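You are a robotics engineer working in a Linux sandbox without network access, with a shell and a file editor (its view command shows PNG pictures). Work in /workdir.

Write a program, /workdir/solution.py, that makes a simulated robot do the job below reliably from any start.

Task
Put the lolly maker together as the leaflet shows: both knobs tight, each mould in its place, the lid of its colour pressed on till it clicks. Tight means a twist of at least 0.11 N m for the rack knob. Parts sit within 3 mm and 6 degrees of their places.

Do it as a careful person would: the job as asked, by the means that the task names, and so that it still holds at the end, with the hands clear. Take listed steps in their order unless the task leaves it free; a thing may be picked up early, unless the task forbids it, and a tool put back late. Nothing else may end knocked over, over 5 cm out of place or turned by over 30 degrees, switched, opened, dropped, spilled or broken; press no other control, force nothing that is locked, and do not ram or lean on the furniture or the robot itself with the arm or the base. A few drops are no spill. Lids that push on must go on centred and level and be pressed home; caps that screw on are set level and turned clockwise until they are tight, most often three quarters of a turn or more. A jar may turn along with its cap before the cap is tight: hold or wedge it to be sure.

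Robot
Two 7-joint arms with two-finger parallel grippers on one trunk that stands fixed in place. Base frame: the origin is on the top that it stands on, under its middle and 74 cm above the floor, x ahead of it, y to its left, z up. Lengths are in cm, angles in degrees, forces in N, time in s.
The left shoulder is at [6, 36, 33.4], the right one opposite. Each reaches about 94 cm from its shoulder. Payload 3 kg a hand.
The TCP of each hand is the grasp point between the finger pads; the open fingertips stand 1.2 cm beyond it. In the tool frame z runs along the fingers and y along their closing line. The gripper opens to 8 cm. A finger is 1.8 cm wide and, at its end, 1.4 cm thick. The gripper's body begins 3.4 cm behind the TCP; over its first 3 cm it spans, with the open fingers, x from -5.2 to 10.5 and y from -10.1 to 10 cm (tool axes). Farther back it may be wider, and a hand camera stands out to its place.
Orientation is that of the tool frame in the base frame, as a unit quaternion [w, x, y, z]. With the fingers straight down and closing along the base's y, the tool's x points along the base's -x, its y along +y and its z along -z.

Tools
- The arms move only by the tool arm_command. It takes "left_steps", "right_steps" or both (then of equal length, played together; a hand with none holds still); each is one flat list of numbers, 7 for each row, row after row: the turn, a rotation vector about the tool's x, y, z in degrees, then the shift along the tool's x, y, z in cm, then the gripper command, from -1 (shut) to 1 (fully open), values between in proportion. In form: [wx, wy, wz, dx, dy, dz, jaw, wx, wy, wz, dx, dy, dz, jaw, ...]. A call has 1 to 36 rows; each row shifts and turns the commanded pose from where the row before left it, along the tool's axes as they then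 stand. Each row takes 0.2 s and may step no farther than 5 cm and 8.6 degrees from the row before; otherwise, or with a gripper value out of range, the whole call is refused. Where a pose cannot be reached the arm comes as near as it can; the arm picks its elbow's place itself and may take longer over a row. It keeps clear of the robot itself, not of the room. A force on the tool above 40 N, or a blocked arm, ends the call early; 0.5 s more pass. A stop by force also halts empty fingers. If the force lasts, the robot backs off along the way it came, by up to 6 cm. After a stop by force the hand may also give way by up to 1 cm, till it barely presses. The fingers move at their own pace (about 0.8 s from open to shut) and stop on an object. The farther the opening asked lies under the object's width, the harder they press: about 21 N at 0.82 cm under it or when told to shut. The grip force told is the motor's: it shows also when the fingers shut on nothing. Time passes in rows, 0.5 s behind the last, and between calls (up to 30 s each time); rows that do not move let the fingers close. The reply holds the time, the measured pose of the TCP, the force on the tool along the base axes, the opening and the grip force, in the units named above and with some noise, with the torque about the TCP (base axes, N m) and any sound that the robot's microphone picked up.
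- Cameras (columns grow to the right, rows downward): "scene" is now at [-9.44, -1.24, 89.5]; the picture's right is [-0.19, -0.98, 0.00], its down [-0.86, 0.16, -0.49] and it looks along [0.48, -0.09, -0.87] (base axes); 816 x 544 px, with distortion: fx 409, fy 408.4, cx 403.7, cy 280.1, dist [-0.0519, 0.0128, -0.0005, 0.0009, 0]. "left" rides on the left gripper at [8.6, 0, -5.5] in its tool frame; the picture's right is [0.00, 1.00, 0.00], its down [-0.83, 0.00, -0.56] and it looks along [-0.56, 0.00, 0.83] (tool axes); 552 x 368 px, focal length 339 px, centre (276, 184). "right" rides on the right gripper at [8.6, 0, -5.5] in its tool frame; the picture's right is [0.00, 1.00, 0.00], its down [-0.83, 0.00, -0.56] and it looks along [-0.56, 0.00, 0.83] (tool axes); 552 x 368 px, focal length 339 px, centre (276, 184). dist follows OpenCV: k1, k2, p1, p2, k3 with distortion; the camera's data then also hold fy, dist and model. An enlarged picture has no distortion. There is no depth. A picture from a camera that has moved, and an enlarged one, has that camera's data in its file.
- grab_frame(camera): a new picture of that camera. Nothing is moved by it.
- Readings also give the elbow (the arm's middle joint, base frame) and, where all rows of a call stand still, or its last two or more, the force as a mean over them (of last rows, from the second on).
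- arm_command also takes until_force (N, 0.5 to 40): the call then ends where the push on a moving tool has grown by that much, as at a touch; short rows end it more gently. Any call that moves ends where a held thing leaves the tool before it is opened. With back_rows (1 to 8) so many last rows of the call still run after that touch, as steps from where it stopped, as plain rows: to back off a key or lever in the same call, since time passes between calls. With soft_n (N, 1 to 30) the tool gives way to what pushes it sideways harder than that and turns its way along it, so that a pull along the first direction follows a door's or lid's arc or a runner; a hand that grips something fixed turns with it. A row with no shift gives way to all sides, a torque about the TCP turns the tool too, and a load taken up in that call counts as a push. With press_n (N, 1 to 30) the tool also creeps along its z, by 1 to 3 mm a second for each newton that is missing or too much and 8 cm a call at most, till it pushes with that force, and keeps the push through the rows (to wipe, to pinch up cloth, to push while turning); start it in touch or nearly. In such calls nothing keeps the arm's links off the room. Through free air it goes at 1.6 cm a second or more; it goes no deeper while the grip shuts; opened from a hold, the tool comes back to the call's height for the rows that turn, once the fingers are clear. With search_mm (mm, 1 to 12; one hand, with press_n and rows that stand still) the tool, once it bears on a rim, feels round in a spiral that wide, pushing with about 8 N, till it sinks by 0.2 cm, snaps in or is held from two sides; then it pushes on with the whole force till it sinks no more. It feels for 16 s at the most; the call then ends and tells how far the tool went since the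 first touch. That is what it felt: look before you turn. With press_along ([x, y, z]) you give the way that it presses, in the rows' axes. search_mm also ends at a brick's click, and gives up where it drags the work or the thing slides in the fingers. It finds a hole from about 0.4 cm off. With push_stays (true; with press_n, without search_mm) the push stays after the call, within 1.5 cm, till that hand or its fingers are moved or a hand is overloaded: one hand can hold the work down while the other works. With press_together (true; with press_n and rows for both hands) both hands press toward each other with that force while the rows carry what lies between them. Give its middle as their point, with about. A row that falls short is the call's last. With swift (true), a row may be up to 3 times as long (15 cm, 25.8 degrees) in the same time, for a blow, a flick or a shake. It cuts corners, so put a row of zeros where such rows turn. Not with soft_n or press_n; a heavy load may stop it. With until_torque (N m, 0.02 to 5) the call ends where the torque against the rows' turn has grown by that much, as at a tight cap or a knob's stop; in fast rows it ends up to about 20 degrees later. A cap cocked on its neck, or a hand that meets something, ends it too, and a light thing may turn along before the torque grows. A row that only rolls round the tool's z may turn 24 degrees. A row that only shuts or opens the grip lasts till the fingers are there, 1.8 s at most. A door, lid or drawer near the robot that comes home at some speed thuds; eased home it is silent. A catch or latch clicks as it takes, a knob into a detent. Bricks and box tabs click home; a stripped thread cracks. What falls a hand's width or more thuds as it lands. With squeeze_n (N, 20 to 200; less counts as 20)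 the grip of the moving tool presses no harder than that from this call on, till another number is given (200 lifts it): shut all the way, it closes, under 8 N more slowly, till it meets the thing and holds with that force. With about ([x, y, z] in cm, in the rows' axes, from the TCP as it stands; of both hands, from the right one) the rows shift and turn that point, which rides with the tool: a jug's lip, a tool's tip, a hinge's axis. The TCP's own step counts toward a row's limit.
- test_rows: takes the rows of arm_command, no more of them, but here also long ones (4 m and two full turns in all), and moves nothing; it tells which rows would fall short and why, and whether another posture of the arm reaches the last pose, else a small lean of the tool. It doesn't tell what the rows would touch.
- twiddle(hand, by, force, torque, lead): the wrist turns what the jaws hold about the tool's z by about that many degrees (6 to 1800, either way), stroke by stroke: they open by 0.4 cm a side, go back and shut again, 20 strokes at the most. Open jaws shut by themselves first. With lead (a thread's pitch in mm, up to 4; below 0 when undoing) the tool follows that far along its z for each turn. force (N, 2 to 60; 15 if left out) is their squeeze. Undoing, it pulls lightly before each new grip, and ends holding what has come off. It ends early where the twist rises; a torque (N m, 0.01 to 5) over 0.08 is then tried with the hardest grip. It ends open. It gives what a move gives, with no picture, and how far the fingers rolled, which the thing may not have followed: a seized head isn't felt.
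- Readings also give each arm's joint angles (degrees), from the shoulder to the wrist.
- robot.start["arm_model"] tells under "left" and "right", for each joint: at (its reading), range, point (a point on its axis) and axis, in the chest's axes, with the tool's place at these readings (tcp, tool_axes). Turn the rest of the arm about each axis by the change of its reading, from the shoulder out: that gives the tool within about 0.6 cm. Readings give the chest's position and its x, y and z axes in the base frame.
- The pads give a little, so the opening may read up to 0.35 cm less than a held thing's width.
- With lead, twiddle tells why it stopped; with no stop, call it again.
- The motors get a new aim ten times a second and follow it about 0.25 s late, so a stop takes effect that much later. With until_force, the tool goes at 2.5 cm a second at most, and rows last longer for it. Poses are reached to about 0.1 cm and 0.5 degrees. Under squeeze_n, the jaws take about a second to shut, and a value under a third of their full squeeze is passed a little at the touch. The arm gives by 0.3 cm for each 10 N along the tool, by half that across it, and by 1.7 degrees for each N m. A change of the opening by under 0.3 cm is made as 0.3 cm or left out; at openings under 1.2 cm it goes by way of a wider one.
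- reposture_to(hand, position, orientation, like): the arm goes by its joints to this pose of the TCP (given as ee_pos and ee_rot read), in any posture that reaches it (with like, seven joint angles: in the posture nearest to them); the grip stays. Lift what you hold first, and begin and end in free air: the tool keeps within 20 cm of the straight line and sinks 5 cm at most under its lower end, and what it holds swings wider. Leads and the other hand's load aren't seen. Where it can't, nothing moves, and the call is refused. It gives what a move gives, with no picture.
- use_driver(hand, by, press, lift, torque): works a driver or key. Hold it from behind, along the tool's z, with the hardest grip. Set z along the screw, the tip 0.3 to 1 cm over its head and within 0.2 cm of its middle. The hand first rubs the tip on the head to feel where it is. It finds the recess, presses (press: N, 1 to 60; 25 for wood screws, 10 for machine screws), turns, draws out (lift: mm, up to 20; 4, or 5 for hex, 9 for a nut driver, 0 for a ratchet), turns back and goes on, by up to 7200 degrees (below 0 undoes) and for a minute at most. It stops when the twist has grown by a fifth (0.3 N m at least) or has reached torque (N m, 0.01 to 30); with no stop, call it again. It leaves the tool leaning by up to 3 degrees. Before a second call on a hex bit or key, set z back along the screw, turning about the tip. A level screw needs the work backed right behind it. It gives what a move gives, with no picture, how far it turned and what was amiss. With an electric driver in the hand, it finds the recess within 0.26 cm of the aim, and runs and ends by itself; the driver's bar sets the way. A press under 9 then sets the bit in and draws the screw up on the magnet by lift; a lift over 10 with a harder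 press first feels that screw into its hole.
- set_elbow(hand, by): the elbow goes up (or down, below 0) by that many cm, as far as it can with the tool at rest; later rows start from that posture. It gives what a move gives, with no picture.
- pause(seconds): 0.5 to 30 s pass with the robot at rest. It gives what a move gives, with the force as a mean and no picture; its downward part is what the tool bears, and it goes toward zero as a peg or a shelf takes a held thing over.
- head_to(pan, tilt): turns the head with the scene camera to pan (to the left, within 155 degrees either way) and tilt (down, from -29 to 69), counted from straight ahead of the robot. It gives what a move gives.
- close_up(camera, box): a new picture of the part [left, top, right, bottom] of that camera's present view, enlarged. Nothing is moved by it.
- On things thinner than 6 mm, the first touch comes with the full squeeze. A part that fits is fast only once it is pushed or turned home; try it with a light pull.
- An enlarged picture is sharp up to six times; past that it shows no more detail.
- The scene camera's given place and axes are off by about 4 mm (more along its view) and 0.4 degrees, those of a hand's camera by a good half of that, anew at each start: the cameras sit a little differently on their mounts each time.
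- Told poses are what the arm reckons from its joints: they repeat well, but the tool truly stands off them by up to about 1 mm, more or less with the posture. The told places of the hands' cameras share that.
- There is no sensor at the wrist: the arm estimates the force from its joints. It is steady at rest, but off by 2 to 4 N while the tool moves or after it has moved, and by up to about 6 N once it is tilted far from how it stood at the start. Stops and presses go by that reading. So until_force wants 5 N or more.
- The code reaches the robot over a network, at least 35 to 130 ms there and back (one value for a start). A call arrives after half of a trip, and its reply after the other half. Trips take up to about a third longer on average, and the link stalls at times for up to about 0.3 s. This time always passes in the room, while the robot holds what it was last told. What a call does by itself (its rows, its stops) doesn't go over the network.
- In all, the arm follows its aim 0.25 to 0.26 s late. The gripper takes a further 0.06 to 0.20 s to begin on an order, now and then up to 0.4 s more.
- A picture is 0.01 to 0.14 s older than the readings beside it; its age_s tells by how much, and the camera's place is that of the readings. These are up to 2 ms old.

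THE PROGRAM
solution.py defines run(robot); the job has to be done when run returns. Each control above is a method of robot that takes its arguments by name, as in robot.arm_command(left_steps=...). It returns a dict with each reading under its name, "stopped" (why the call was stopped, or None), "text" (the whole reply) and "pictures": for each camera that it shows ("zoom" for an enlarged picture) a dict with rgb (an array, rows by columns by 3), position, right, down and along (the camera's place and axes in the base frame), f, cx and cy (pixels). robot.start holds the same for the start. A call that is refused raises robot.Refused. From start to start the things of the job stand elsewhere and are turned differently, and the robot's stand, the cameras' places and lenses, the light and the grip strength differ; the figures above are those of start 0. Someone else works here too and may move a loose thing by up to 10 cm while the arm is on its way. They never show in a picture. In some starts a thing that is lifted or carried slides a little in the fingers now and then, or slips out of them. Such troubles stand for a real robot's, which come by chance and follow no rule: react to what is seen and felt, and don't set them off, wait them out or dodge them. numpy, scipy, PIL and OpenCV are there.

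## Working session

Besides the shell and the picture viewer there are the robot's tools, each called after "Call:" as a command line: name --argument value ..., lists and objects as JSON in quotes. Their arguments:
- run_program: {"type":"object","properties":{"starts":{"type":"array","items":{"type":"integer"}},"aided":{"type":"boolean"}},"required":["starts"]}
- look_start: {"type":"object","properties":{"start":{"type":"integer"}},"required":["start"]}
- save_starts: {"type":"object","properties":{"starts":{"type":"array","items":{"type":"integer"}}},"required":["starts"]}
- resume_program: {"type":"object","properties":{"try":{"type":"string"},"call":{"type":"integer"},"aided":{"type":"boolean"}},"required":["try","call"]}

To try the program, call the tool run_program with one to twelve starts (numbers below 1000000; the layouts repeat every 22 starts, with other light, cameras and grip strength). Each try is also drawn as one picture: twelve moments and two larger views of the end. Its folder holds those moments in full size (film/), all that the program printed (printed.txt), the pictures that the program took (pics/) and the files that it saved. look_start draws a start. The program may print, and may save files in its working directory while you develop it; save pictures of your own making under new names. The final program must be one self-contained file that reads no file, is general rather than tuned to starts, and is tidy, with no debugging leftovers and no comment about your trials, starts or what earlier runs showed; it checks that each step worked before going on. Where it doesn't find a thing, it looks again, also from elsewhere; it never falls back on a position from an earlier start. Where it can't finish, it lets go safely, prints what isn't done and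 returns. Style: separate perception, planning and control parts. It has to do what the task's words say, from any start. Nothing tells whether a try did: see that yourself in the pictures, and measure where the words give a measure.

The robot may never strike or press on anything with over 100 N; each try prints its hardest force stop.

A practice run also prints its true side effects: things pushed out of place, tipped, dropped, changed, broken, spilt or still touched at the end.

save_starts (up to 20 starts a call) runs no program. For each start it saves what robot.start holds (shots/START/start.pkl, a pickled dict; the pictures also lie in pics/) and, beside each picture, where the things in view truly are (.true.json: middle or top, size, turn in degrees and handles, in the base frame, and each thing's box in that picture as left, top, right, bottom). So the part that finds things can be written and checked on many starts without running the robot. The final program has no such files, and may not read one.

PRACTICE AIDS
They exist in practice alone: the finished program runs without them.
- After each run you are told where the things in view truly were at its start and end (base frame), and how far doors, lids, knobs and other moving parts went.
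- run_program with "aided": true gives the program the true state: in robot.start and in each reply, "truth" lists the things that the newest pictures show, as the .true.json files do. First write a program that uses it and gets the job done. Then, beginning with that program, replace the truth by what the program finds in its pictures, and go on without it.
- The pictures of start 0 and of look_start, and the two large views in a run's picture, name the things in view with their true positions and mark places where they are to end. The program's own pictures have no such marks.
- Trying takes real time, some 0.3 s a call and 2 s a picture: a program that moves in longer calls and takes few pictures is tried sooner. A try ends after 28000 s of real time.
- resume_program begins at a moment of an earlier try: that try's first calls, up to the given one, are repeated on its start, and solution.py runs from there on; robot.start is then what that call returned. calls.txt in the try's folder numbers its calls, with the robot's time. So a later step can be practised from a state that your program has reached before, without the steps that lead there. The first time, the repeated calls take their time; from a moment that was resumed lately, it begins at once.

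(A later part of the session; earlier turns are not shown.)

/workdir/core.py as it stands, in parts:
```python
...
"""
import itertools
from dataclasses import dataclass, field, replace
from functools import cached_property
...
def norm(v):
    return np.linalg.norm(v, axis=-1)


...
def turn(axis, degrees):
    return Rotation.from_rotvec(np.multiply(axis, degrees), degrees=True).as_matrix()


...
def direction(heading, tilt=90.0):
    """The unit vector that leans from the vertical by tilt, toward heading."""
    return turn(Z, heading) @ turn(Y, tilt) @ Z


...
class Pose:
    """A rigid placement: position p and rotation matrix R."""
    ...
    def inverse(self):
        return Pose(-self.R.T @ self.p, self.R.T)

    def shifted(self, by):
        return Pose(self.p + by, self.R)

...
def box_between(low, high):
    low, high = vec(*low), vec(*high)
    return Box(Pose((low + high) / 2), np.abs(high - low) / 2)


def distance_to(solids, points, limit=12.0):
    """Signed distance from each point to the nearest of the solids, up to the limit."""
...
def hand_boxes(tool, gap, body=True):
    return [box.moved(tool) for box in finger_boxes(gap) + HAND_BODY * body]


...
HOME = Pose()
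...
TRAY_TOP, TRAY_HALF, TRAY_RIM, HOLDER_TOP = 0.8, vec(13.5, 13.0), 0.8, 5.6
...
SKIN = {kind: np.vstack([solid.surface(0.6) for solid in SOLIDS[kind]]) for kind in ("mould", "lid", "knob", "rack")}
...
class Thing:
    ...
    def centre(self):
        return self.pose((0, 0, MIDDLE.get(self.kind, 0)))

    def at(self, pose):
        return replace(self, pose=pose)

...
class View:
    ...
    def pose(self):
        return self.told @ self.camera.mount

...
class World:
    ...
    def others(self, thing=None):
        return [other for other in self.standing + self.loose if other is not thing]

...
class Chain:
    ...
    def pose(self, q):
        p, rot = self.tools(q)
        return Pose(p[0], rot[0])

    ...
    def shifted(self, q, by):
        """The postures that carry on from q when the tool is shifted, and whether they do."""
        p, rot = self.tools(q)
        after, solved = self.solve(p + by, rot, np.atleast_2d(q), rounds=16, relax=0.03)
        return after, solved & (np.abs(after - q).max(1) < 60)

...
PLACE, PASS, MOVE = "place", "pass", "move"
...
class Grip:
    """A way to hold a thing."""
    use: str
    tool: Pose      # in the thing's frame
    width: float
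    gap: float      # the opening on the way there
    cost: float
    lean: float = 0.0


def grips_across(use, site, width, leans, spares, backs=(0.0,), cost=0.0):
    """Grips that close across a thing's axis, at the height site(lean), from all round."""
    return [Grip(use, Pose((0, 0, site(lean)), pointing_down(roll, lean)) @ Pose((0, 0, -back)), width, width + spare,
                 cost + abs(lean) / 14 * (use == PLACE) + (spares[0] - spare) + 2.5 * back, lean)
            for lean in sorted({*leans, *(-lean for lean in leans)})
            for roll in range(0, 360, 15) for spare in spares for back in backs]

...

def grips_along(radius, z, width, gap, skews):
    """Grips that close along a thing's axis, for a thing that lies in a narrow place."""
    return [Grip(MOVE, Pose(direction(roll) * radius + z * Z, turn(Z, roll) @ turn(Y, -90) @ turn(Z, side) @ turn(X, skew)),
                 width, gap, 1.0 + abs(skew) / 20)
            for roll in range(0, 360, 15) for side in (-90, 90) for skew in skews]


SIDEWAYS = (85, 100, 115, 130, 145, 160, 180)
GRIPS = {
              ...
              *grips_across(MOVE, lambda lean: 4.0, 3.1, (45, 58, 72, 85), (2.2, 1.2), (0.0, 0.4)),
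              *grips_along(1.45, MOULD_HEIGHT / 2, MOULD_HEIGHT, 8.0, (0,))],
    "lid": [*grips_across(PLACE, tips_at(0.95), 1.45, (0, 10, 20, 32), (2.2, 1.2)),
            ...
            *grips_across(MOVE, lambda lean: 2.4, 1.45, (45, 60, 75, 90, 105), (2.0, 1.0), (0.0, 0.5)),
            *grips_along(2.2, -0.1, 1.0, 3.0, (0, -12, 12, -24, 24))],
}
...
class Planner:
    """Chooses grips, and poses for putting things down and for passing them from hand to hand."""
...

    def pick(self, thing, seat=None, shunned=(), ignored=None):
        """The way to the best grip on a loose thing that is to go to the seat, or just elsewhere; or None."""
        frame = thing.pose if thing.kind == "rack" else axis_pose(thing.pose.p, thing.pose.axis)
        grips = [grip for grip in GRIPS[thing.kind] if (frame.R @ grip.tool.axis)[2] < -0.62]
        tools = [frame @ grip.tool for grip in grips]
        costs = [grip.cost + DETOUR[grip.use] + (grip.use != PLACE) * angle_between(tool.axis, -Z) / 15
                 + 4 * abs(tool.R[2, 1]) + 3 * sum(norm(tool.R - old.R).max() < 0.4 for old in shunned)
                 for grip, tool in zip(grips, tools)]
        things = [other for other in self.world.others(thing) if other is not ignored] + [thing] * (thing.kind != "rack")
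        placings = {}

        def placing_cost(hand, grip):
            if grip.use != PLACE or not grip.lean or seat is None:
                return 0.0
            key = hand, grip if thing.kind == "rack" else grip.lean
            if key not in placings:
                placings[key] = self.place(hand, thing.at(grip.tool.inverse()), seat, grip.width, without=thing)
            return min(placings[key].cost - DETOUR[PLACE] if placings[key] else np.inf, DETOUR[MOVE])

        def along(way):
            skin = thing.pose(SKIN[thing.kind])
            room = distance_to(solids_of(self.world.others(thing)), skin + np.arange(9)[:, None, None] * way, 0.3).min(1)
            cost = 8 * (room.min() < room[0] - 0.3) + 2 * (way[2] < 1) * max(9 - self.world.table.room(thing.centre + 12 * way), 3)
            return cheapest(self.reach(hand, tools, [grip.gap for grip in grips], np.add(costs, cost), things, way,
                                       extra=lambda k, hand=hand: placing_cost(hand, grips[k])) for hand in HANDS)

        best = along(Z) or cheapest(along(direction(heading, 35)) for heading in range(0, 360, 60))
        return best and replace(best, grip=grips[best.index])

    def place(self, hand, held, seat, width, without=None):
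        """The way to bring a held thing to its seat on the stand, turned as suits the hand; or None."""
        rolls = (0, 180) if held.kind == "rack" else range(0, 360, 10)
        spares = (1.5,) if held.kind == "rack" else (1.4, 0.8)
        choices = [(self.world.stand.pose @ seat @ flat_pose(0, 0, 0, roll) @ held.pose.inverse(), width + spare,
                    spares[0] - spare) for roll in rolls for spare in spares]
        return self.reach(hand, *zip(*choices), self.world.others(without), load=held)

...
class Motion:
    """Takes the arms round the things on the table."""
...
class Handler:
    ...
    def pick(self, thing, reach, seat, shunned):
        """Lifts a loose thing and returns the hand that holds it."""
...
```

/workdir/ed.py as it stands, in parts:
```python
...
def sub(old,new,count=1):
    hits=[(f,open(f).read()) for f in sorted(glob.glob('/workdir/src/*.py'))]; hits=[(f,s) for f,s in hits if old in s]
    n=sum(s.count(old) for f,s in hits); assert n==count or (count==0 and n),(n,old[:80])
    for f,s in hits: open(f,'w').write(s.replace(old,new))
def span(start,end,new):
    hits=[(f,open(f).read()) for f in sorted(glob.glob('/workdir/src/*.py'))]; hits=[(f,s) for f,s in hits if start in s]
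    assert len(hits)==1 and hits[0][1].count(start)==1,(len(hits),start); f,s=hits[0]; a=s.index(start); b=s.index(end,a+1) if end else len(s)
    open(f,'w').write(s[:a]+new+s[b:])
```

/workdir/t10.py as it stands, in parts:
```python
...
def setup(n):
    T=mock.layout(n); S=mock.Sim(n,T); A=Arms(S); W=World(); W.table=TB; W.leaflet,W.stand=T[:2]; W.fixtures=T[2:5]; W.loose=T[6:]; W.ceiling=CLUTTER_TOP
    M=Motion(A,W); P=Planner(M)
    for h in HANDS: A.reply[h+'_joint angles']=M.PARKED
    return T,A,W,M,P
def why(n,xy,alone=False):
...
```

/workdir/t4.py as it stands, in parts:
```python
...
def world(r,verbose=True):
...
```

```bash
cd /workdir && cat src/45_handler.py src/50_job.py
```

```text
# ======================================================================
# The job: handling the things
# ======================================================================

# For each kind: how far over its seat it first meets anything, and how far over its seat it may end.
ENTRY = {"rack": STUD_TOP - POST_TOP, "knob": STUD_TOP - RACK_TOP, "mould": RACK_TOP - PLATE_TOP, "lid": 0.7}
SLACK = {"rack": 0.35, "knob": 1.1, "mould": 0.25, "lid": 0.45}
NUDGES = [(0, 0, 0), *circle(0.17, 0, 6)[[0, 3, 1, 4, 2, 5]]]
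TIGHT = 0.22    # N m


class Handler:
    """Picks things up, passes them on, puts them in their places, screws and presses."""

    def __init__(self, scout, planner):
        self.scout, self.planner = scout, planner
        self.eyes, self.motion, self.arms, self.world = scout.eyes, scout.motion, scout.arms, scout.world
        self.exits = {}    # for each hand that is down among the things, the shift that takes it out again
        self.grips = {}

    def hover(self, reach):
        """Travels to where the straight way to a pose begins, and comes to rest there."""
        self.motion.go(reach.hand, reach.q)
        if reach.hand in self.world.held:
            self.arms.rest(reach.hand)
        else:
            self.arms.set_gap(reach.hand, reach.gap)

    def advance(self, hand, goal, way, step=0.5, force=7.0):
        """Goes straight in to the goal, ready to stop at a touch; returns how far it stopped short."""
        arms = self.arms
        self.exits.setdefault(hand, (way, arms.pose(hand).p @ way))
        stopped = arms.move(hand, goal, step, until_force=force)
        self.motion.check_grip(hand)
        if not stopped:
            arms.settle(hand, goal, 0.08, 0.5)
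        log("  advance", hand, "short", goal.p - arms.pose(hand).p, "force", arms.force(hand))  #DEV
        return norm(goal.p - arms.pose(hand).p)

    def enter(self, hand, goal, way):
        """Brings an empty hand to the goal."""
        self.exits[hand] = way, self.arms.pose(hand).p @ way
        self.arms.move(hand, goal.shifted(way * min(5.0, (self.arms.pose(hand).p - goal.p) @ way)), 1.5)
        if self.advance(hand, goal, way) > 0.4:
            raise Trouble(f"the {hand} hand is stopped on its way in")

    def withdraw(self, hand):
        if hand in self.exits:
            way, level = self.exits.pop(hand)
            pose = self.arms.pose(hand)
            rise = max(level - pose.p @ way, 0.1)
            rows = self.arms.rows_to(hand, pose.shifted(min(rise, 2.0) * way), 0.5)
            rows += self.arms.rows_to(hand, pose.shifted(rise * way), 1.3, pose.shifted(min(rise, 2.0) * way))
            self.arms.play(hand, rows)
            self.motion.check_grip(hand)

    def let_go(self, hand, gap):
        self.world.held.pop(hand, None)
        self.arms.set_gap(hand, gap)
        self.withdraw(hand)

    def close_on(self, hand, width, name):
        self.arms.set_gap(hand, 0)
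        log("  closed", hand, "gap", self.arms.gap(hand), "for", width, "force", self.arms.force(hand))  #DEV
        if not max(width - 0.55, EMPTY) < self.arms.gap(hand) < width + 0.7:
            self.let_go(hand, width + 1.5)
            raise Trouble(f"the {hand} hand has missed the {name}")

    def take(self, thing, reach):
        """Closes on a thing where the reach has it, and notes it as held."""
        hand, grip = reach.hand, reach.grip
        self.enter(hand, reach.tool, reach.way)
        self.close_on(hand, grip.width, thing)
        self.grips[hand] = grip
        self.world.held[hand] = replace(thing, pose=grip.tool.inverse(), views=())

    def pick(self, thing, reach, seat, shunned):
        """Lifts a loose thing and returns the hand that holds it."""
        for tries_left in (2, 1, 0):
            log("pick", thing, thing.centre, "tilt", thing.pose.tilt, reach.hand, reach.grip.use, reach.grip.lean, reach.grip.width, reach.gap, "cost", reach.cost, reach.q)  #DEV
            self.motion.park(other_hand(reach.hand))
            self.hover(reach)
            site, before = thing.pose.local(reach.tool.p), thing
            thing = self.scout.confirm(before, reach.hand, len(shunned) < 2)
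            site = thing.pose(site if thing.kind == "rack" else site * Z) - before.pose(site if thing.kind == "rack" else site * Z)
            turned = norm(rotvec(before.pose.R.T @ thing.pose.R)) if thing.kind == "rack" else angle_between(thing.pose.axis, before.pose.axis)
            if not tries_left or (norm(site) < 0.35 and turned < (1.5 if thing.kind == "rack" else 4)):
                break
            reach = self.planner.pick(thing, seat, shunned)
            if not reach:
                raise Trouble(f"there is no grip on the {thing}")
        self.take(thing, replace(reach, tool=reach.tool.shifted(site)))
        self.world.loose.remove(thing)
        self.withdraw(reach.hand)
        _TAG[0] = "held"  #DEV
        self.scout.check_held(reach.hand, [self.eyes.look(reach.hand)])
        return reach.hand

    def pass_over(self, giver):
        """Passes a thing to the other hand; False if there is no way to."""
        world, arms, taker = self.world, self.arms, other_hand(giver)
        q = self.planner.meeting(giver)
        if q is None:
            return False
        self.motion.park(taker)
        self.motion.go(giver, q)
        arms.rest(giver)
        _TAG[0] = "pass"  #DEV
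        self.scout.check_held(giver, [self.eyes.look(giver)])
        for tries_left in (1, 0):
            reach = self.planner.take_over(giver, arms.joints(giver))
            if not reach:
                return False
            log("pass", arms.pose(giver).p, arms.joints(giver), reach.tool.p, reach.q, reach.cost)  #DEV
            self.hover(reach)
            self.motion.check_grip(giver)
            before = world.in_hand(giver, arms.pose(giver))
            self.scout.check_held(giver, [self.eyes.look(giver), self.eyes.look(taker, before.centre, 18)])
            thing = world.in_hand(giver, arms.pose(giver))
            if not tries_left or angle_between(thing.pose.axis, before.pose.axis) < 6:
                break
        rot = swing(reach.tool.axis, -thing.pose.axis) @ reach.tool.R
        self.take(thing, replace(reach, tool=Pose(thing.pose(reach.grip.tool.p), rot), way=thing.pose.axis))
        tool = arms.pose(giver)
        self.exits[giver] = -tool.axis, 7 - tool.p @ tool.axis
        self.let_go(giver, arms.gap(giver) + 2.4)
        self.withdraw(taker)
        return True

    def set_down(self, hand):
        """Puts a held thing on a free part of the table and returns the place."""
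        arms = self.arms
        reach = self.planner.set_down(hand, self.world.held[hand], self.grips[hand].width)
        if not reach:
            raise Trouble(f"there is no room to put the {self.world.held[hand]} down")
        log("set down", hand, reach.tool.p)  #DEV
        self.motion.park(other_hand(hand))
        self.hover(reach)
        self.advance(hand, reach.tool, Z, force=5.0)
        place = self.world.in_hand(hand, arms.pose(hand)).centre
        self.let_go(hand, reach.gap)
        return place

    def aim(self, hand, seat):
        """Looks, and returns the tool pose that puts the held thing in its seat, turned as it is now."""
        world = self.world
        _TAG[0] = "aim"  #DEV
        view = self.eyes.look(hand)
        self.motion.check_grip(hand)
        self.scout.check_held(hand, [view])
        self.scout.check_stand(view)
        thing, target = world.in_hand(hand, self.arms.pose(hand)), world.stand.pose @ seat
        if thing.kind == "rack":
            target = target @ flat_pose(0, 0, 0, 180 * (thing.pose.R[:, 0] @ target.R[:, 0] < 0))
        else:
            target = Pose(target.p, swing(thing.pose.axis, Z) @ thing.pose.R)
        return target @ world.held[hand].pose.inverse()

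    def sight_stand(self, thing, reach, seat):
        """Looks at the stand from where the hand will bring a thing that is going to block its view."""
        placing = self.planner.place(reach.hand, thing.at(reach.grip.tool.inverse()), seat, reach.grip.width, thing)
        if placing:
            self.motion.park(other_hand(reach.hand))
            self.hover(placing)
            _TAG[0] = "sight"  #DEV
            self.scout.check_stand(self.eyes.look(reach.hand))

    def place(self, hand, seat):
        """Puts the held thing in its seat and lets go; False if it cannot go there with this grip."""
        world, arms = self.world, self.arms
        for _ in range(3):
            reach = self.planner.place(hand, world.held[hand], seat, self.grips[hand].width)
            if not reach:
                return False
            log("place", hand, reach.tool.p, "tilt", 180 - reach.tool.tilt, reach.gap, "cost", reach.cost, reach.q)  #DEV
            self.motion.park(other_hand(hand))
            self.hover(reach)
            goal = self.aim(hand, seat)
            if norm(goal.p - reach.tool.p) < 0.8 and norm(rotvec(goal.R.T @ reach.tool.R)) < 6:
                break
        thing, clicks = replace(world.held[hand], pose=seat), arms.clicks
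        self.lower(hand, seat, goal)
        if thing.kind == "lid":
            self.press(hand, clicks)
        self.let_go(hand, reach.gap)
        thing.fast = arms.clicks > clicks if thing.kind == "lid" else thing.kind != "knob"
        if self.scout.check_seated(thing, hand) > SLACK[thing.kind] + 0.45:
            raise Trouble(f"the {thing} sits too high")
        world.mounted.append(thing)
        return True

    def lower(self, hand, seat, goal):
        """Lowers the held thing into its seat, with a fresh look just over it and small shifts if it sticks.

        A thing that may have caught is never lifted out again, for the stand would come with it.
        """
        arms, kind = self.arms, self.world.held[hand].kind
        over = (ENTRY[kind] + 0.7) * Z
        self.exits[hand] = Z, arms.pose(hand).p[2]
        arms.move(hand, Pose((*goal.p[:2], arms.pose(hand).p[2]), goal.R), 1.0)
        if self.advance(hand, goal.shifted(over), Z) > 0.5:
            raise Trouble(f"the {kind} meets something over its place")
        goal, start = self.aim(hand, seat), over
        for nudge in NUDGES:
            arms.settle(hand, goal.shifted(start + nudge))
            height = self.sink(hand, goal.shifted(nudge), SLACK[kind])
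            if height < SLACK[kind]:
                return
            start = (height + 0.35) * Z
        if kind != "knob" and height > ENTRY[kind] - 0.3:
            raise Trouble(f"the {kind} does not go into its place")

    def sink(self, hand, goal, slack):
        """Goes down to the goal, or until the held thing bears on something twice at one height; returns that height."""
        arms, heights = self.arms, [np.inf]
        while len(heights) < 5:
            pose = arms.pose(hand)
            near = Pose((*goal.p[:2], min(goal.p[2] + slack + 0.3, pose.p[2] - 0.05)), goal.R)
            rows = arms.rows_to(hand, near, 0.35) + arms.rows_to(hand, goal.shifted(-0.1 * Z), 0.12, near)
            arms.play(hand, rows, until_force=5.5)
            self.motion.check_grip(hand)
            heights.append(arms.pose(hand).p[2] - goal.p[2])
            log("  sunk", arms.pose(hand).p - goal.p, "force", arms.force(hand))  #DEV
            if heights[-1] < slack or heights[-1] > heights[-2] - 0.15:
                break
        return heights[-1]

    def press(self, hand, clicks):
        """Presses down, ever harder until there has been a click."""
        arms = self.arms
        for force in (12, 20, 30):
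            arms.play(hand, arms.still_rows(hand, 6), press_n=force, press_along=(-arms.pose(hand).R[2]).tolist())
            log("  press", force, arms.pose(hand).p, arms.force(hand))  #DEV
            if arms.clicks > clicks:
                return

    def press_home(self, lid):
        """Takes a lid that lies in its mould by the handle and presses it on."""
        at, clicks = lid.pose((0, 0, 2.2)), self.arms.clicks
        reach = cheapest(self.planner.at_stand(hand, at, range(0, 360, 15), 3.4) for hand in HANDS)
        if not reach:
            raise Trouble(f"there is no way to the {lid}")
        self.motion.park(other_hand(reach.hand))
        self.grasp_stand(reach, at, 1.45, lid)
        self.press(reach.hand, clicks)
        self.let_go(reach.hand, reach.gap)
        lid.fast = self.scout.check_seated(lid, reach.hand) < 0.12 or self.arms.clicks > clicks
        if not lid.fast:
            raise Trouble(f"the {lid} does not click")

    def grasp_stand(self, reach, at, width, name):
        """Closes a hand on a part of the stand."""
        self.hover(reach)
        _TAG[0] = "grasp"  #DEV
        self.scout.check_stand(self.eyes.look(reach.hand))
        self.enter(reach.hand, Pose(self.world.stand.pose(at), reach.tool.R), Z)
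        self.close_on(reach.hand, width, name)

    def screw(self, knob):
        """Screws a knob down until it is tight, while the other hand holds the stand by the far end."""
        world, arms = self.world, self.arms
        at, far = knob.pose((0, 0, KNOB_HEIGHT)), vec(-knob.pose.p[0], 0, POST_TOP + 0.1)
        hand = "left" if world.stand.pose(at)[1] > world.stand.pose(far)[1] else "right"
        holder = other_hand(hand)
        hold = self.planner.at_stand(holder, far, [180.0 * (far[0] > 0)], 4.2)
        if not hold:
            raise Trouble("the stand cannot be held")
        self.motion.park(hand)
        self.grasp_stand(hold, far, 2.6, "stand")
        reach = self.planner.at_stand(hand, at, range(0, 360, 30), 4.4, arms.joints(holder))
        if not reach:
            raise Trouble("there is no way to the knob")
        log("screw", hand, reach.q, hold.q)  #DEV
        self.grasp_stand(reach, at, 2.62, "knob")
        middle = arms.pose(hand).p
        for _ in range(7):
            stopped = arms.call("twiddle", hand=hand, by=600, lead=1.0, torque=TIGHT)
            log("  twiddled", arms.pose(hand).p - middle, arms.gap(hand), arms.force(holder), arms.joints(hand)[6])  #DEV
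            if stopped:
                break
            pose = arms.pose(hand)
            arms.set_gap(hand, reach.gap)
            arms.move(hand, Pose((*middle[:2], max(pose.p[2], middle[2] - 0.1)), swing(pose.axis, -Z) @ pose.R))
        self.let_go(hand, reach.gap)
        knob.fast = self.scout.check_seated(knob, hand) < 0.33 and "twist" in (stopped or "")
        self.let_go(holder, hold.gap)
        if not knob.fast:
            raise Trouble("the knob is not down and tight")


# ======================================================================
# The job: the leaflet's steps
# ======================================================================

@dataclass(eq=False)
class Step:
    kind: str
    colour: str
    seat: Pose      # in the stand's frame
    name: str
    failures: int = 0
    shunned: list = field(default_factory=list)    # the tool poses of grips that came to nothing

    def takes(self, thing):
        return (thing.kind, thing.colour) == (self.kind, self.colour)


def leaflet_steps(plan):
    places = [f"{row} {column}" for row in ("back", "front") for column in ("left", "middle", "right")]
    steps = [Step("rack", "blue", Pose((0, 0, POST_TOP)), "the rack")]
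    steps += [Step("knob", "blue", Pose((*stud, RACK_TOP)), f"the {side} knob") for stud, side in zip(STUDS, ("left", "right"))]
    for kind, z in (("mould", PLATE_TOP), ("lid", PLATE_TOP + MOULD_HEIGHT)):
        steps += [Step(kind, colour, Pose((*seat, z)), f"the {colour} {kind} at the {place}")
                  for colour, seat, place in zip(plan, SEATS, places)]
    return steps


class Job:
    PATIENCE = 8    # failures allowed in one step

    def __init__(self, robot):
        self.arms, self.world = Arms(robot), World()
        self.motion = Motion(self.arms, self.world)
        self.scout, self.planner = Scout(Eyes(self.arms), self.motion), Planner(self.motion)
        self.handler = Handler(self.scout, self.planner)
        self.steps, self.doubtful = [], None

    def left_to_do(self):
        seated = [self.world.seated(step.kind, step.seat) for step in self.steps]
        return [step for step, thing in zip(self.steps, seated) if not (thing and thing.fast)]

    def run(self):
        self.scout.get_bearings()
        self.steps = leaflet_steps(self.scout.plan)
        self.survey()
        while self.left_to_do():
            step = self.left_to_do()[0]
            log("STEP", step.name)  #DEV
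            try:
                self.work_on(step)
            except Trouble as trouble:
                print(f"Trouble with {step.name}: {trouble}.")
                log("TROUBLE", trouble)  #DEV
                step.failures += 1
                if step.failures > self.PATIENCE:
                    return
                self.recover(step)

    def work_on(self, step):
        """Takes one step a stage further."""
        world, handler = self.world, self.handler
        seated = world.seated(step.kind, step.seat)
        if world.held:
            self.deliver(step, next(iter(world.held)))
        elif seated:
            self.doubtful = world.on_stand(seated).centre
            (handler.screw if step.kind == "knob" else handler.press_home)(seated)
        else:
            self.fetch(step)

    def fetch(self, step):
        """Picks up the easiest part for a step, or else something that is in the way of one."""
        world, planner = self.world, self.planner
        things = [thing for thing in world.loose if step.takes(thing)]
        choices = [(thing, planner.pick(thing, shunned=step.shunned), None)
                   for thing in world.loose if world.is_on_stand(thing) and thing not in things]
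        if not any(reach for _, reach, _ in choices):
            choices = [(thing, planner.pick(thing, step.seat, step.shunned), step.seat) for thing in things]
        if not any(reach for _, reach, _ in choices):
            choices = [(other, planner.pick(other, shunned=step.shunned), None) for thing in things for other in world.loose
                       if other is not thing and norm(other.centre - thing.centre) < 14 and planner.pick(thing, ignored=other)]
        choices = [choice for choice in choices if choice[1]]
        self.doubtful = things[0].centre if things else None
        if not choices:
            raise Trouble(f"there is no grip on any {step.kind} for it" if things else f"no {step.kind} for it is to be found")
        thing, reach, seat = min(choices, key=lambda choice: choice[1].cost - 30 * world.is_on_stand(choice[0]))
        if thing.kind == "rack" and seat:
            self.doubtful = world.stand.centre
            self.handler.sight_stand(thing, reach, seat)
        self.doubtful = thing.centre
        try:
            hand = self.handler.pick(thing, reach, seat, step.shunned)
        except Trouble:
            step.shunned.append(reach.tool)
            raise
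        self.doubtful = None
        if seat is None:
            self.put_aside(step, hand)

    def deliver(self, step, hand):
        """Brings a held thing to its place, by way of the other hand or of the table if its grip asks for that."""
        handler, held = self.handler, self.world.held[hand]
        use = handler.grips[hand].use if step.takes(held) else MOVE
        self.doubtful = self.world.stand.pose(step.seat.p)
        if not ((use == PLACE and handler.place(hand, step.seat)) or (use == PASS and handler.pass_over(hand))):
            self.put_aside(step, hand)

    def put_aside(self, step, hand):
        step.failures += 1
        self.survey([self.handler.set_down(hand)])
        if step.failures > self.PATIENCE:
            raise Trouble("the parts have been moved about too often")

    def clear_hands(self):
        """Takes the hands out from among the things; an empty one opens first."""
        for hand in HANDS:
            try:
                self.motion.check_grip(hand)
                if hand in self.handler.exits and hand not in self.world.held:
                    self.arms.set_gap(hand, max(self.arms.gap(hand) + 1.2, 4 * (self.arms.jaw[hand] + 1)))
                self.handler.withdraw(hand)
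            except Trouble as trouble:
                print(f"While clearing the hands: {trouble}.")

    def survey(self, doubtful=(), thorough=False):
        """Looks round, and notes any loose part that turns out to sit in its place."""
        world = self.world
        self.scout.survey(doubtful, thorough)
        for step, thing in itertools.product(self.steps, list(world.loose)):
            off = (world.stand.pose @ step.seat).local(thing.pose.p)
            if (step.takes(thing) and not world.seated(step.kind, step.seat) and thing.pose.tilt < 8
                    and norm(off[:2]) < 0.4 and abs(off[2]) < SLACK[step.kind] + 0.15):
                world.loose.remove(thing)
                world.mounted.append(Thing(step.kind, step.colour, step.seat, fast=step.kind in ("rack", "mould")))

    def recover(self, step):
        self.clear_hands()
        lost = not any(map(step.takes, [*self.world.loose, *self.world.held.values()])) and step.failures > 1
        try:
            self.survey([] if self.doubtful is None else [self.doubtful], lost)
        except Trouble as trouble:
            print(f"While looking round: {trouble}.")

    def finish(self):
        """Puts down whatever is still held and takes the hands well clear."""
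        self.clear_hands()
        for hand in HANDS:
            try:
                if hand in self.world.held:
                    self.handler.set_down(hand)
                self.motion.park(hand)
            except Trouble as trouble:
                print(f"While finishing: {trouble}.")


def run(robot):
    job = Job(robot)
    _begin(robot, job)  #DEV
    try:
        job.run()
    except Trouble as trouble:
        print(f"Giving up: {trouble}.")
    job.finish()
    left = [step.name for step in job.left_to_do()] if job.steps else ["the whole job"]
    print(f"Not done: {', '.join(left)}." if left else "The lolly maker is put together.")
```

```bash
cd /workdir && cat t10.py ed.py lg.sh build.py m1.py && cat d0.py devhead.py devtail.py
```

```text
from off import *
import core,mock,sys
TB=Table(load('runs/021_start0',[0])[1][0])
def setup(n):
    T=mock.layout(n); S=mock.Sim(n,T); A=Arms(S); W=World(); W.table=TB; W.leaflet,W.stand=T[:2]; W.fixtures=T[2:5]; W.loose=T[6:]; W.ceiling=CLUTTER_TOP
    M=Motion(A,W); P=Planner(M)
    for h in HANDS: A.reply[h+'_joint angles']=M.PARKED
    return T,A,W,M,P
def why(n,xy,alone=False):
    T,A,W,M,P=setup(n); t=min(W.loose,key=lambda t:norm(t.centre[:2]-xy))
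    if alone: W.loose=[t]
    F=axis_pose(t.pose.p,t.pose.axis); G=[g for g in GRIPS[t.kind] if (F.R@g.tool.axis)[2]<-.62]; tools=[F@g.tool for g in G]; th=W.others()
    c=squeeze_cost(tools,[g.gap for g in G],Z,solids_of(x for x in th if x.kind!='tray'),solids_of(x for x in th if x.kind=='tray')); ok=np.flatnonzero(np.isfinite(c))
    print(n,t,t.centre,'tilt',round(t.pose.tilt),'head',round(heading_of(t.pose.axis)),len(G),'free',len(ok),sorted({(G[k].lean,G[k].width) for k in ok}))
    for h in HANDS if len(ok) else ():
        sp=M.space(h,M.PARKED); p,r=np.array([tools[k].p for k in ok]),np.array([tools[k].R for k in ok]); sd=sp.chain.seeds(p,r,M.PARKED); i=np.repeat(np.arange(len(ok)),sd.shape[1])
        q,s=sp.chain.solve(p[i],r[i],sd.reshape(-1,7)); q,i=q[s],i[s]
        if len(q):
            room,mar=sp.rooms(q,False)[0],sp.chain.margin(q); k=np.argmax(np.minimum(room*2,mar)); print('  ',h,'ik',len(q),'best',G[ok[i[k]]].lean,q[k].round(),'room',room[k].round(1),'margin',mar[k].round(1),'hover',P._hover(sp,q[k:k+1],Z)[1])
    r=P.pick(t); print('   pick',r and (r.hand,r.grip.use,r.grip.lean,r.grip.width,round(r.cost,1),r.way.round(1),r.q.round()))
import glob
def sub(old,new,count=1):
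    hits=[(f,open(f).read()) for f in sorted(glob.glob('/workdir/src/*.py'))]; hits=[(f,s) for f,s in hits if old in s]
    n=sum(s.count(old) for f,s in hits); assert n==count or (count==0 and n),(n,old[:80])
    for f,s in hits: open(f,'w').write(s.replace(old,new))
def span(start,end,new):
    hits=[(f,open(f).read()) for f in sorted(glob.glob('/workdir/src/*.py'))]; hits=[(f,s) for f,s in hits if start in s]
    assert len(hits)==1 and hits[0][1].count(start)==1,(len(hits),start); f,s=hits[0]; a=s.index(start); b=s.index(end,a+1) if end else len(s)
    open(f,'w').write(s[:a]+new+s[b:])
#!/bin/bash
# lg.sh run from to  : log lines between times, without stock/large
awk -v a=$2 -v b=$3 '{t=substr($1,2)+0; if(t>=a&&t<=b)print}' /workdir/$1/log.txt | grep -v " stock \| large " | sed 's/-0\.0,/0,/g; s/-0\.0\]/0]/g; s/\.0,/,/g; s/, /,/g; s/   */ /g' | sed -E 's/([0-9]\.[0-9]{2})[0-9]+/\1/g' | sed 's/STOP stopped in row/STOP row/; s/the force on the tool changed by as much as was asked/force/; s/arm_command //' | cut -c1-${4:-170}
#!/usr/bin/env python3
# build.py [dev-suffix-file | final]
import sys,glob,re
src=''.join(open(f).read() for f in sorted(glob.glob('/workdir/src/*.py')))
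if len(sys.argv)>1 and sys.argv[1]=='final':
    src=''.join(l for l in src.splitlines(True) if '#DEV' not in l)
    open('/workdir/solution.py','w').write(src)
else:
    src=open('/workdir/devhead.py').read()+src
    src+=open('/workdir/devtail.py').read(); open('/workdir/core.py','w').write(src)
    if len(sys.argv)>1: open('/workdir/solution.py','w').write(src+open(sys.argv[1]).read())
import sys,os,core,mock,time,traceback
from core import *
exec(open(sys.argv[1]).read(),core.__dict__)
for n in map(int,sys.argv[2:]):
    S=mock.Sim(n%22,mock.layout(n%22),n,float(os.environ.get('SLIP',0))); d=f'/workdir/mk/{n}'; os.system(f'rm -rf {d}; mkdir -p {d}'); os.chdir(d); core._N[0]=0; t0=time.time()
    S.moves=int(os.environ.get('MOVES',0))
    try: core.run(S)
    except Exception: print(traceback.format_exc()[-900:])
    print(n,'sim',round(S.t),'real',round(time.time()-t0),'clicked',len(S.clicked),'knobs',list(S.spin.values()),flush=True); os.system('grep SIM log.txt | cut -c1-150 | head'); os.chdir('/workdir')

import time as _time, pickle as _pickle
_LOG=[None]; _T=[0.0]; _T0=_time.time()
def log(*a):
    import numpy as np
    s=' '.join(str(np.round(x,2).tolist()) if isinstance(x,(np.ndarray,float,np.floating)) else str(x) for x in a)
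    if _LOG[0]: _LOG[0].write(f'[{_T[0]:.0f}] {s}\n'); _LOG[0].flush()
    else: print(s)
_N=[0]; _TAG=['']; _TRUTH=[None]
def _keep(view,picture,name,mask):
    import os,cv2
    os.makedirs('k',exist_ok=True); view.n=_N[0]; _N[0]+=1
    p={k:v for k,v in picture.items() if k!='rgb'}
    p.update(cam=name,mask=mask,tag=_TAG[0],t=_T[0],mount=(view.camera.mount.p,view.camera.mount.R),tint=view.camera.tint,png=cv2.imencode('.png',picture['rgb'])[1])
    w=_JOB[0].world; f=lambda t:(t.kind,t.colour,t.pose.p,t.pose.R); p['world']=dict(stand=w.stand and f(w.stand),mounted=[*map(f,w.mounted)],loose=[*map(f,w.loose)],fixtures=[*map(f,w.fixtures)],held={h:f(t) for h,t in w.held.items()},leaflet=w.leaflet and f(w.leaflet),tools={h:(_JOB[0].arms.pose(h).p,_JOB[0].arms.pose(h).R) for h in ('left','right')})
    _pickle.dump(p,open(f'k/{view.n:03d}.pkl','wb'))
_VERB=[0]


def _cmp(T,parts):
    out=[]; used=set()
    for t in T:
        if not any(k in t['name'] for k in ('mould','lid','knob')) or 'rack' in t['name'].split()[-1]: continue
        c=vec(*t['centre']); k=[p for p in parts if p.kind in t['name'] and (p.colour in t['name'] or p.kind=='knob')]
        p=min(k,key=lambda p:norm(p.centre-c),default=None)
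        if p is None or norm(p.centre-c)>.45 or abs(p.pose.tilt-t['tilt'])>6: out.append(f"BAD {t['name']} {np.round(c,1)} T{t['tilt']} got {p and np.round(p.centre,1)} {p and round(p.pose.tilt)}")
        if p is not None and norm(p.centre-c)<3: used.add(p)
    return out+[f'EXTRA {p} {np.round(p.centre,1)} {p.pose.tilt:.0f}' for p in parts if p not in used and p.kind!='rack']


def _begin(robot,job):
    _LOG[0]=open('log.txt','w'); _pickle.dump(robot.start.get('truth'),open('truth.pkl','wb')); _JOB[0]=job
_JOB=[None]
```

```bash
cd /workdir && tail -25 mk/11/log.txt | cut -c1-220; echo ------; tail -25 mk/13/log.txt | cut -c1-220
```

```text
[896]   stock yellow lid [76.69, 27.9, 5.51] tilt 0.0 head -144.41
[896]   stock green lid [78.8, 21.8, 3.1] tilt 115.25 head 109.87
[896]   stock green lid [71.4, 33.2, 5.5] tilt 0.0 head -118.44
[896]   stock red mould [28.41, -35.89, 4.1] tilt 0.0 head 1.27
[896]   stock green mould [18.52, -38.69, 1.53] tilt 86.0 head -175.01
[896] STEP the green mould at the front left
[896] TROUBLE there is no grip on any mould for it
[911]   stand [0.01, 0.01, 0.0] -0.0 sup 0.94 0.69
[911]   large holders [71.63, 22.28, 0.0] 45.0 0.3799999952316284 -> [71.89, 22.5, -0.0] 44.62 0.83 0.96
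[911]   large holders [65.13, 28.78, 0.0] -135.0 0.2800000011920929 -> [65.78, 28.61, -0.0] -135.28 0.12 0.96
[911]   large tray [26.63, -22.22, 0.0] 45.0 0.6299999952316284 -> [26.87, -22.11, -0.0] 44.84 0.96 1.0
[911]   stock holders [71.78, 22.48, -0.01] tilt 0.0 head 44.59
[911]   stock tray [71.78, 22.48, -0.01] tilt 0.0 head 44.59
[911]   stock tray [26.68, -22.15, -0.0] tilt 0.0 head 44.84
[911]   stock red lid [71.4, 22.6, 5.52] tilt 0.0 head -146.33
[911]   stock red lid [66.1, 27.9, 5.52] tilt 0.0 head -0.23
[911]   stock yellow lid [70.3, 13.6, 3.09] tilt 115.11 head 135.01
[911]   stock yellow mould [24.5, -0.9, 3.3] tilt 0.0 head -13.48
[911]   stock yellow lid [76.69, 27.9, 5.51] tilt 0.0 head -144.41
[911]   stock green lid [78.8, 21.8, 3.1] tilt 115.25 head 109.87
[911]   stock green lid [71.4, 33.2, 5.5] tilt 0.0 head -118.44
[911]   stock red mould [28.41, -35.89, 4.1] tilt 0.0 head 1.28
[911]   stock green mould [18.51, -38.69, 1.52] tilt 85.94 head -175.01
[911] STEP the green mould at the front left
[911] TROUBLE there is no grip on any mould for it
------
[1058]   stock green lid [72.71, 29.9, 3.1] tilt 115.11 head 19.9
[1058] STEP the green lid at the front left
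[1058] TROUBLE there is no grip on any lid for it
[1072]   stand [-0.0, 0.0, -0.0] -0.0 sup 0.88 0.53
[1072]   large holders [71.1, 22.75, 0.0] 42.0 0.5899999737739563 -> [71.44, 22.98, -0.01] 41.14 0.95 0.82
[1072]   large holders [66.1, 28.75, 0.0] -138.0 0.4399999976158142 -> [66.51, 28.63, -0.01] -138.86 0.77 0.8
[1072]   stock holders [71.44, 22.98, -0.01] tilt 0.0 head 41.15
[1072]   stock tray [71.44, 22.98, -0.01] tilt 0.0 head 41.15
[1072]   stock tray [25.89, -20.45, 0.0] tilt 0.0 head 47.86
[1072]   stock red lid [74.7, 18.8, 2.49] tilt 68.99 head -50.04
[1072]   stock yellow lid [80.0, 18.39, 3.08] tilt 114.88 head 139.98
[1072]   stock green lid [72.71, 29.89, 3.1] tilt 115.06 head 19.91
[1072] STEP the green lid at the front left
[1072] TROUBLE there is no grip on any lid for it
[1087]   stand [-0.01, -0.01, -0.0] 0.0 sup 0.88 0.53
[1087]   large holders [71.1, 22.75, 0.0] 42.0 0.5899999737739563 -> [71.44, 22.98, -0.01] 41.14 0.95 0.82
[1087]   large holders [66.1, 28.75, 0.0] -138.0 0.4399999976158142 -> [66.51, 28.63, -0.01] -138.86 0.77 0.8
[1087]   stock holders [71.44, 22.98, -0.01] tilt 0.0 head 41.15
[1087]   stock tray [71.44, 22.98, -0.01] tilt 0.0 head 41.15
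[1087]   stock tray [25.89, -20.45, 0.0] tilt 0.0 head 47.86
[1087]   stock red lid [74.7, 18.8, 2.5] tilt 69.03 head -50.09
[1087]   stock yellow lid [80.0, 18.39, 3.09] tilt 114.91 head 139.98
[1087]   stock green lid [72.71, 29.9, 3.1] tilt 115.12 head 19.89
[1087] STEP the green lid at the front left
[1087] TROUBLE there is no grip on any lid for it
```

```bash
cd /workdir && python -c "
from ed import *
sub('''[box_between((-10.0, y - 1.7, TRAY_TOP), (10.0, y + 1.7, HOLDER_TOP))''','''[box_between((-10.0, y - 1.6, TRAY_TOP), (10.0, y + 1.6, HOLDER_TOP))''')
" && ./build.py d0.py && python -c "
from t10 import *
why(11,(18.5,-38.7)); why(11,(18.5,-38.7),True)
T,A,W,M,P=setup(11)
t=min(W.loose,key=lambda t:norm(t.centre[:2]-(18.5,-38.7)))
for o in W.loose:
    if o is not t and norm(o.centre-t.centre)<20:
        r=P.pick(t,ignored=o); r2=P.pick(o); print(o,o.centre,o.pose.tilt,'ign',r and r.cost,'pick other',r2 and r2.cost)
"
```

```text
11 green mould [ 18.5 -38.7   1.5] tilt 86 head -175 494 free 33 [(-72, 3.1), (-58, 3.1), (-58, 3.35), (-45, 3.1), (-45, 3.35), (0.0, 6.6), (58, 3.1), (58, 3.35), (72, 3.1), (85, 3.1)]
   left ik 144 best 85 [84. 63. -4. 66.  4. 51. 85.] room -7.9 margin 34.2 hover [inf]
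   right ik 12 best 0.0 [ 15.  21. -45. 171.  63.  54. -11.] room 0.8 margin 2.8 hover [inf]
   pick None
11 green mould [ 18.5 -38.7   1.5] tilt 86 head -175 494 free 46 [(-85, 3.1), (-72, 3.1), (-58, 3.1), (-58, 3.35), (-45, 3.1), (-45, 3.35), (0.0, 6.6), (58, 3.1), (58, 3.35), (72, 3.1), (85, 3.1), (130, 2.8)]
   left ik 198 best 130 [60. 84. 25. 36. 17. 77. 66.] room 0.2 margin 6.0 hover [1.62]
   right ik 34 best 130 [ 54.  25. -43. 167.  26.  44. -25.] room 4.7 margin 7.3 hover [1.74]
   pick ('right', 'pass', 130, 2.8, np.float64(16.8), array([0., 0., 1.]), array([ 48., -29., -61., 170., -28.,  76.,  16.]))
red mould [ 29.  -27.9   4.1] 0.0 ign None pick other 4.590083594326321
red mould [ 28.4 -35.9   4.1] 0.0 ign None pick other 5.03946584052782
```

Call:
look_start --start 13

```text
t: 0.0
left_ee_pos: [61.61, 24.47, 33.93]
left_ee_rot: [0.0, 0.0, 1.0, 0.0]
left_contact_force: [-0.1, -0.1, 0.0]
left_torque: [0.01, 0.01, 0.01]
left_finger_gap: 8.0
left_grip_force: 0.0
left_joint angles: [7.3, 3.2, 4.5, 113.5, -0.3, 63.3, 11.9]
left_elbow: [15.79, 34.1, 64.5]
right_ee_pos: [52.91, -23.18, 29.86]
right_ee_rot: [0.0, 0.0, 1.0, 0.001]
right_contact_force: [0.0, 0.0, 0.0]
right_torque: [0.0, -0.01, 0.01]
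right_finger_gap: 8.0
right_grip_force: 0.1
right_joint angles: [9.1, -8.3, 6.1, 133.3, 1.1, 54.9, 14.5]
right_elbow: [9.39, -34.59, 65.9]
chest position: [-0.0, 0.01, 33.42]
chest axes: [[1.0, 0.0002, 0.0], [-0.0002, 1.0, 0.0], [0.0, 0.0, 1.0]]
head pan, tilt: [-2.1, 59.9]
pictures: runs/023_start13/pics/000_scene.png, runs/023_start13/pics/000_right.png, runs/023_start13/pics/000_left.png
```

```bash
cd /workdir && python -c "
import cv2
a=cv2.imread('shots/13/pics/000_left.png'); b=cv2.imread('shots/11/pics/000_scene.png')
print(a.shape,b.shape)
a=cv2.resize(a,None,fx=1.6,fy=1.6); 
import numpy as np
h=max(a.shape[0],b.shape[0]); o=np.zeros((h,a.shape[1]+b.shape[1],3),np.uint8); o[:a.shape[0],:a.shape[1]]=a; o[:b.shape[0],a.shape[1]:]=b
cv2.imwrite('v/x.png',o)"
```

```text
(368, 552, 3) (544, 816, 3)
```

View /workdir/v/x.png

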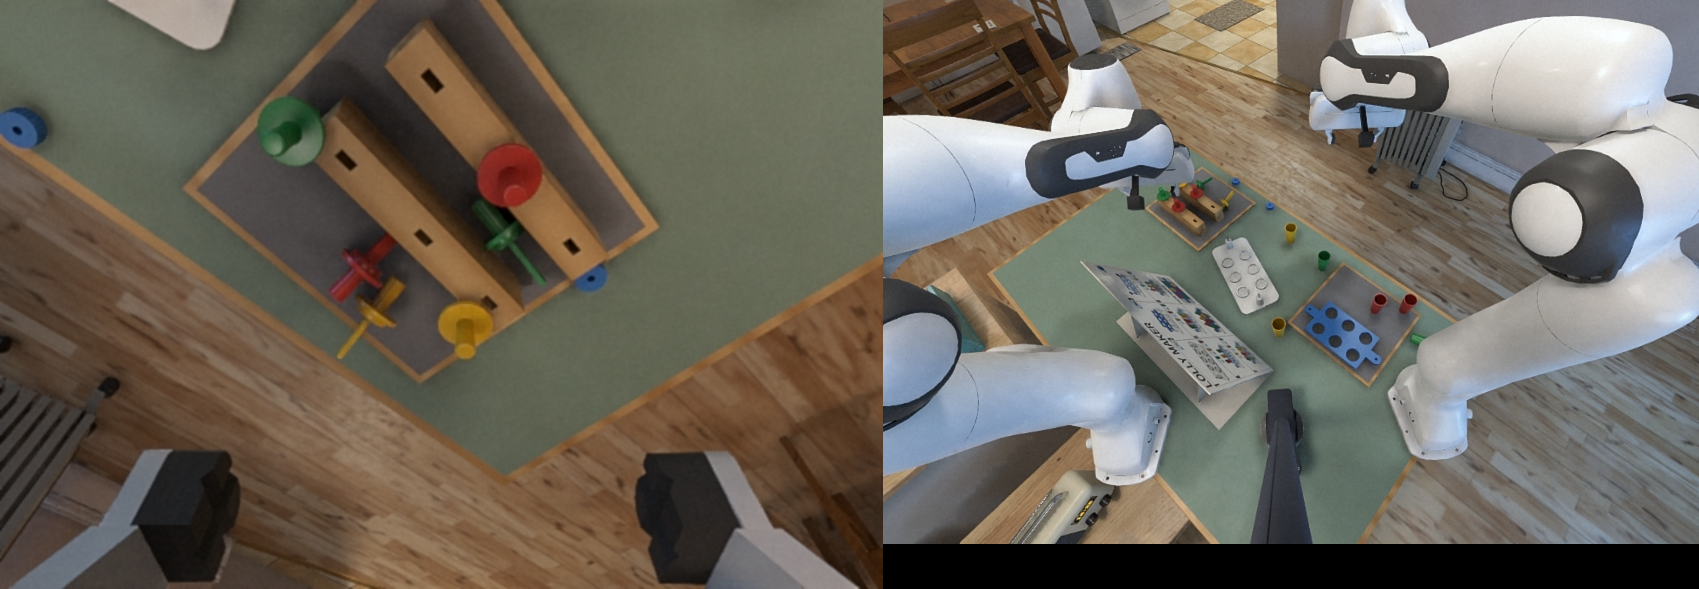

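```bash
cd /workdir && cat > _e.py <<'EOF'
from ed import *
sub('''    cost: float
    lean: float = 0.0

''','''    cost: float
    lean: float = 0.0
    skew: Pose = HOME    # how far the hand comes askew; the pads square the thing up as they close

    @property
    def holds(self):
        """The thing's pose in the closed hand."""
        return self.skew @ self.tool.inverse()

''')
span('def grips_along(','SIDEWAYS = ','''def grips_along(radius, z, width, gaps, nods=(0,), twists=(0,)):
    """Grips that close along a thing's axis, for a thing that lies in a narrow place."""
    grips = []
    for roll, side, gap, nod, twist in itertools.product(range(0, 360, 15), (-90, 90), gaps, nods, twists):
        square = Pose(direction(roll) * radius + z * Z, turn(Z, roll) @ turn(Y, -90) @ turn(Z, side))
        skew = Pose(R=turn(X, nod) @ turn(Z, twist))
        grips.append(Grip(MOVE, square @ skew, width, gap, 1 + (abs(nod) + abs(twist)) / 20 + gaps[0] - gap, skew=skew))
    return grips


''')
sub('MOULD_HEIGHT, 8.0, (0,))]','MOULD_HEIGHT, (8.0,))]')
sub('*grips_along(2.2, -0.1, 1.0, 3.0, (0, -12, 12, -24, 24))]','*grips_along(2.2, -0.1, 1.0, (3.0, 2.4), (0, -12, 12, -24, 24), (0, -20, 20))]')
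sub('thing.at(grip.tool.inverse())','thing.at(grip.holds)')
sub('pose=grip.tool.inverse(), views','pose=grip.holds, views')
sub('thing.at(reach.grip.tool.inverse())','thing.at(reach.grip.holds)')
sub('def pick(self, thing, seat=None, shunned=(), ignored=None):','def pick(self, thing, seat=None, shunned=()):')
sub('''things = [other for other in self.world.others(thing) if other is not ignored] + [thing] * (thing.kind != "rack")''','''things = self.world.others(thing) + [thing] * (thing.kind != "rack")''')
sub('''    def place(self, hand, held, seat, width, without=None):''','''    def in_the_way(self, thing):
        """The loose things that bar the grip which would serve if the thing lay alone."""
        cleared = copy.copy(self.world)
        cleared.loose = [thing]
        reach = Planner(Motion(self.arms, cleared)).pick(thing)
        if not reach:
            return []
        swept = [box for back in (0, 3, 6) for box in hand_boxes(reach.tool.shifted(back * reach.way), reach.gap)]
        return [other for other in self.world.loose
                if other is not thing and distance_to(swept, other.pose(SKIN[other.kind])).min() < 3]

    def place(self, hand, held, seat, width, without=None):''')
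sub('''            choices = [(other, planner.pick(other, shunned=step.shunned), None) for thing in things for other in world.loose
                       if other is not thing and norm(other.centre - thing.centre) < 14 and planner.pick(thing, ignored=other)]
''','''            choices = [(other, planner.pick(other, shunned=step.shunned), None)
                       for thing in things for other in planner.in_the_way(thing)]
''')
sub('import itertools\n','import copy\nimport itertools\n')
EOF
python _e.py && ./build.py d0.py && time python -c "
from t10 import *
why(13,(72.7,29.9)); why(13,(72.7,29.9),True)
T,A,W,M,P=setup(11)
t=min(W.loose,key=lambda t:norm(t.centre[:2]-(18.5,-38.7)))
print([(str(o),o.centre) for o in P.in_the_way(t)])
T,A,W,M,P=setup(13)
t=min(W.loose,key=lambda t:norm(t.centre[:2]-(74.7,18.8)))
print([(str(o),o.centre) for o in P.in_the_way(t)])
"
```

```text
13 green lid [72.7 29.9  3.1] tilt 115 head 20 1240 free 3 [(0.0, 1.0)]
   left ik 18 best 0.0 [-10.  57.  12.  73.  12.  70. -54.] room 7.2 margin 41.8 hover [0.18]
   pick ('left', 'move', 0.0, 1.0, np.float64(24.4), array([0., 0., 1.]), array([-11.,  47.,  13.,  75.,  13.,  78., -52.]))
13 green lid [72.7 29.9  3.1] tilt 115 head 20 1240 free 4 [(0.0, 1.0)]
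   left ik 24 best 0.0 [-10.  57.  12.  73.  12.  70. -54.] room 7.2 margin 41.8 hover [0.18]
   pick ('left', 'move', 0.0, 1.0, np.float64(24.0), array([0., 0., 1.]), array([ -4.,  52.,  10.,  63.,   2.,  88., -47.]))
[('red mould', array([ 29. , -27.9,   4.1])), ('red mould', array([ 28.4, -35.9,   4.1]))]
[('yellow lid', array([80. , 18.4,  3.1])), ('green lid', array([72.7, 29.9,  3.1])), ('green lid', array([63.4, 15.3,  5.4])), ('red lid', array([66. , 28.9,  5.5])), ('yellow lid', array([78.1, 26.4,  5.5]))]
real	0m2.511s
user	0m2.955s
sys	0m0.084s
```

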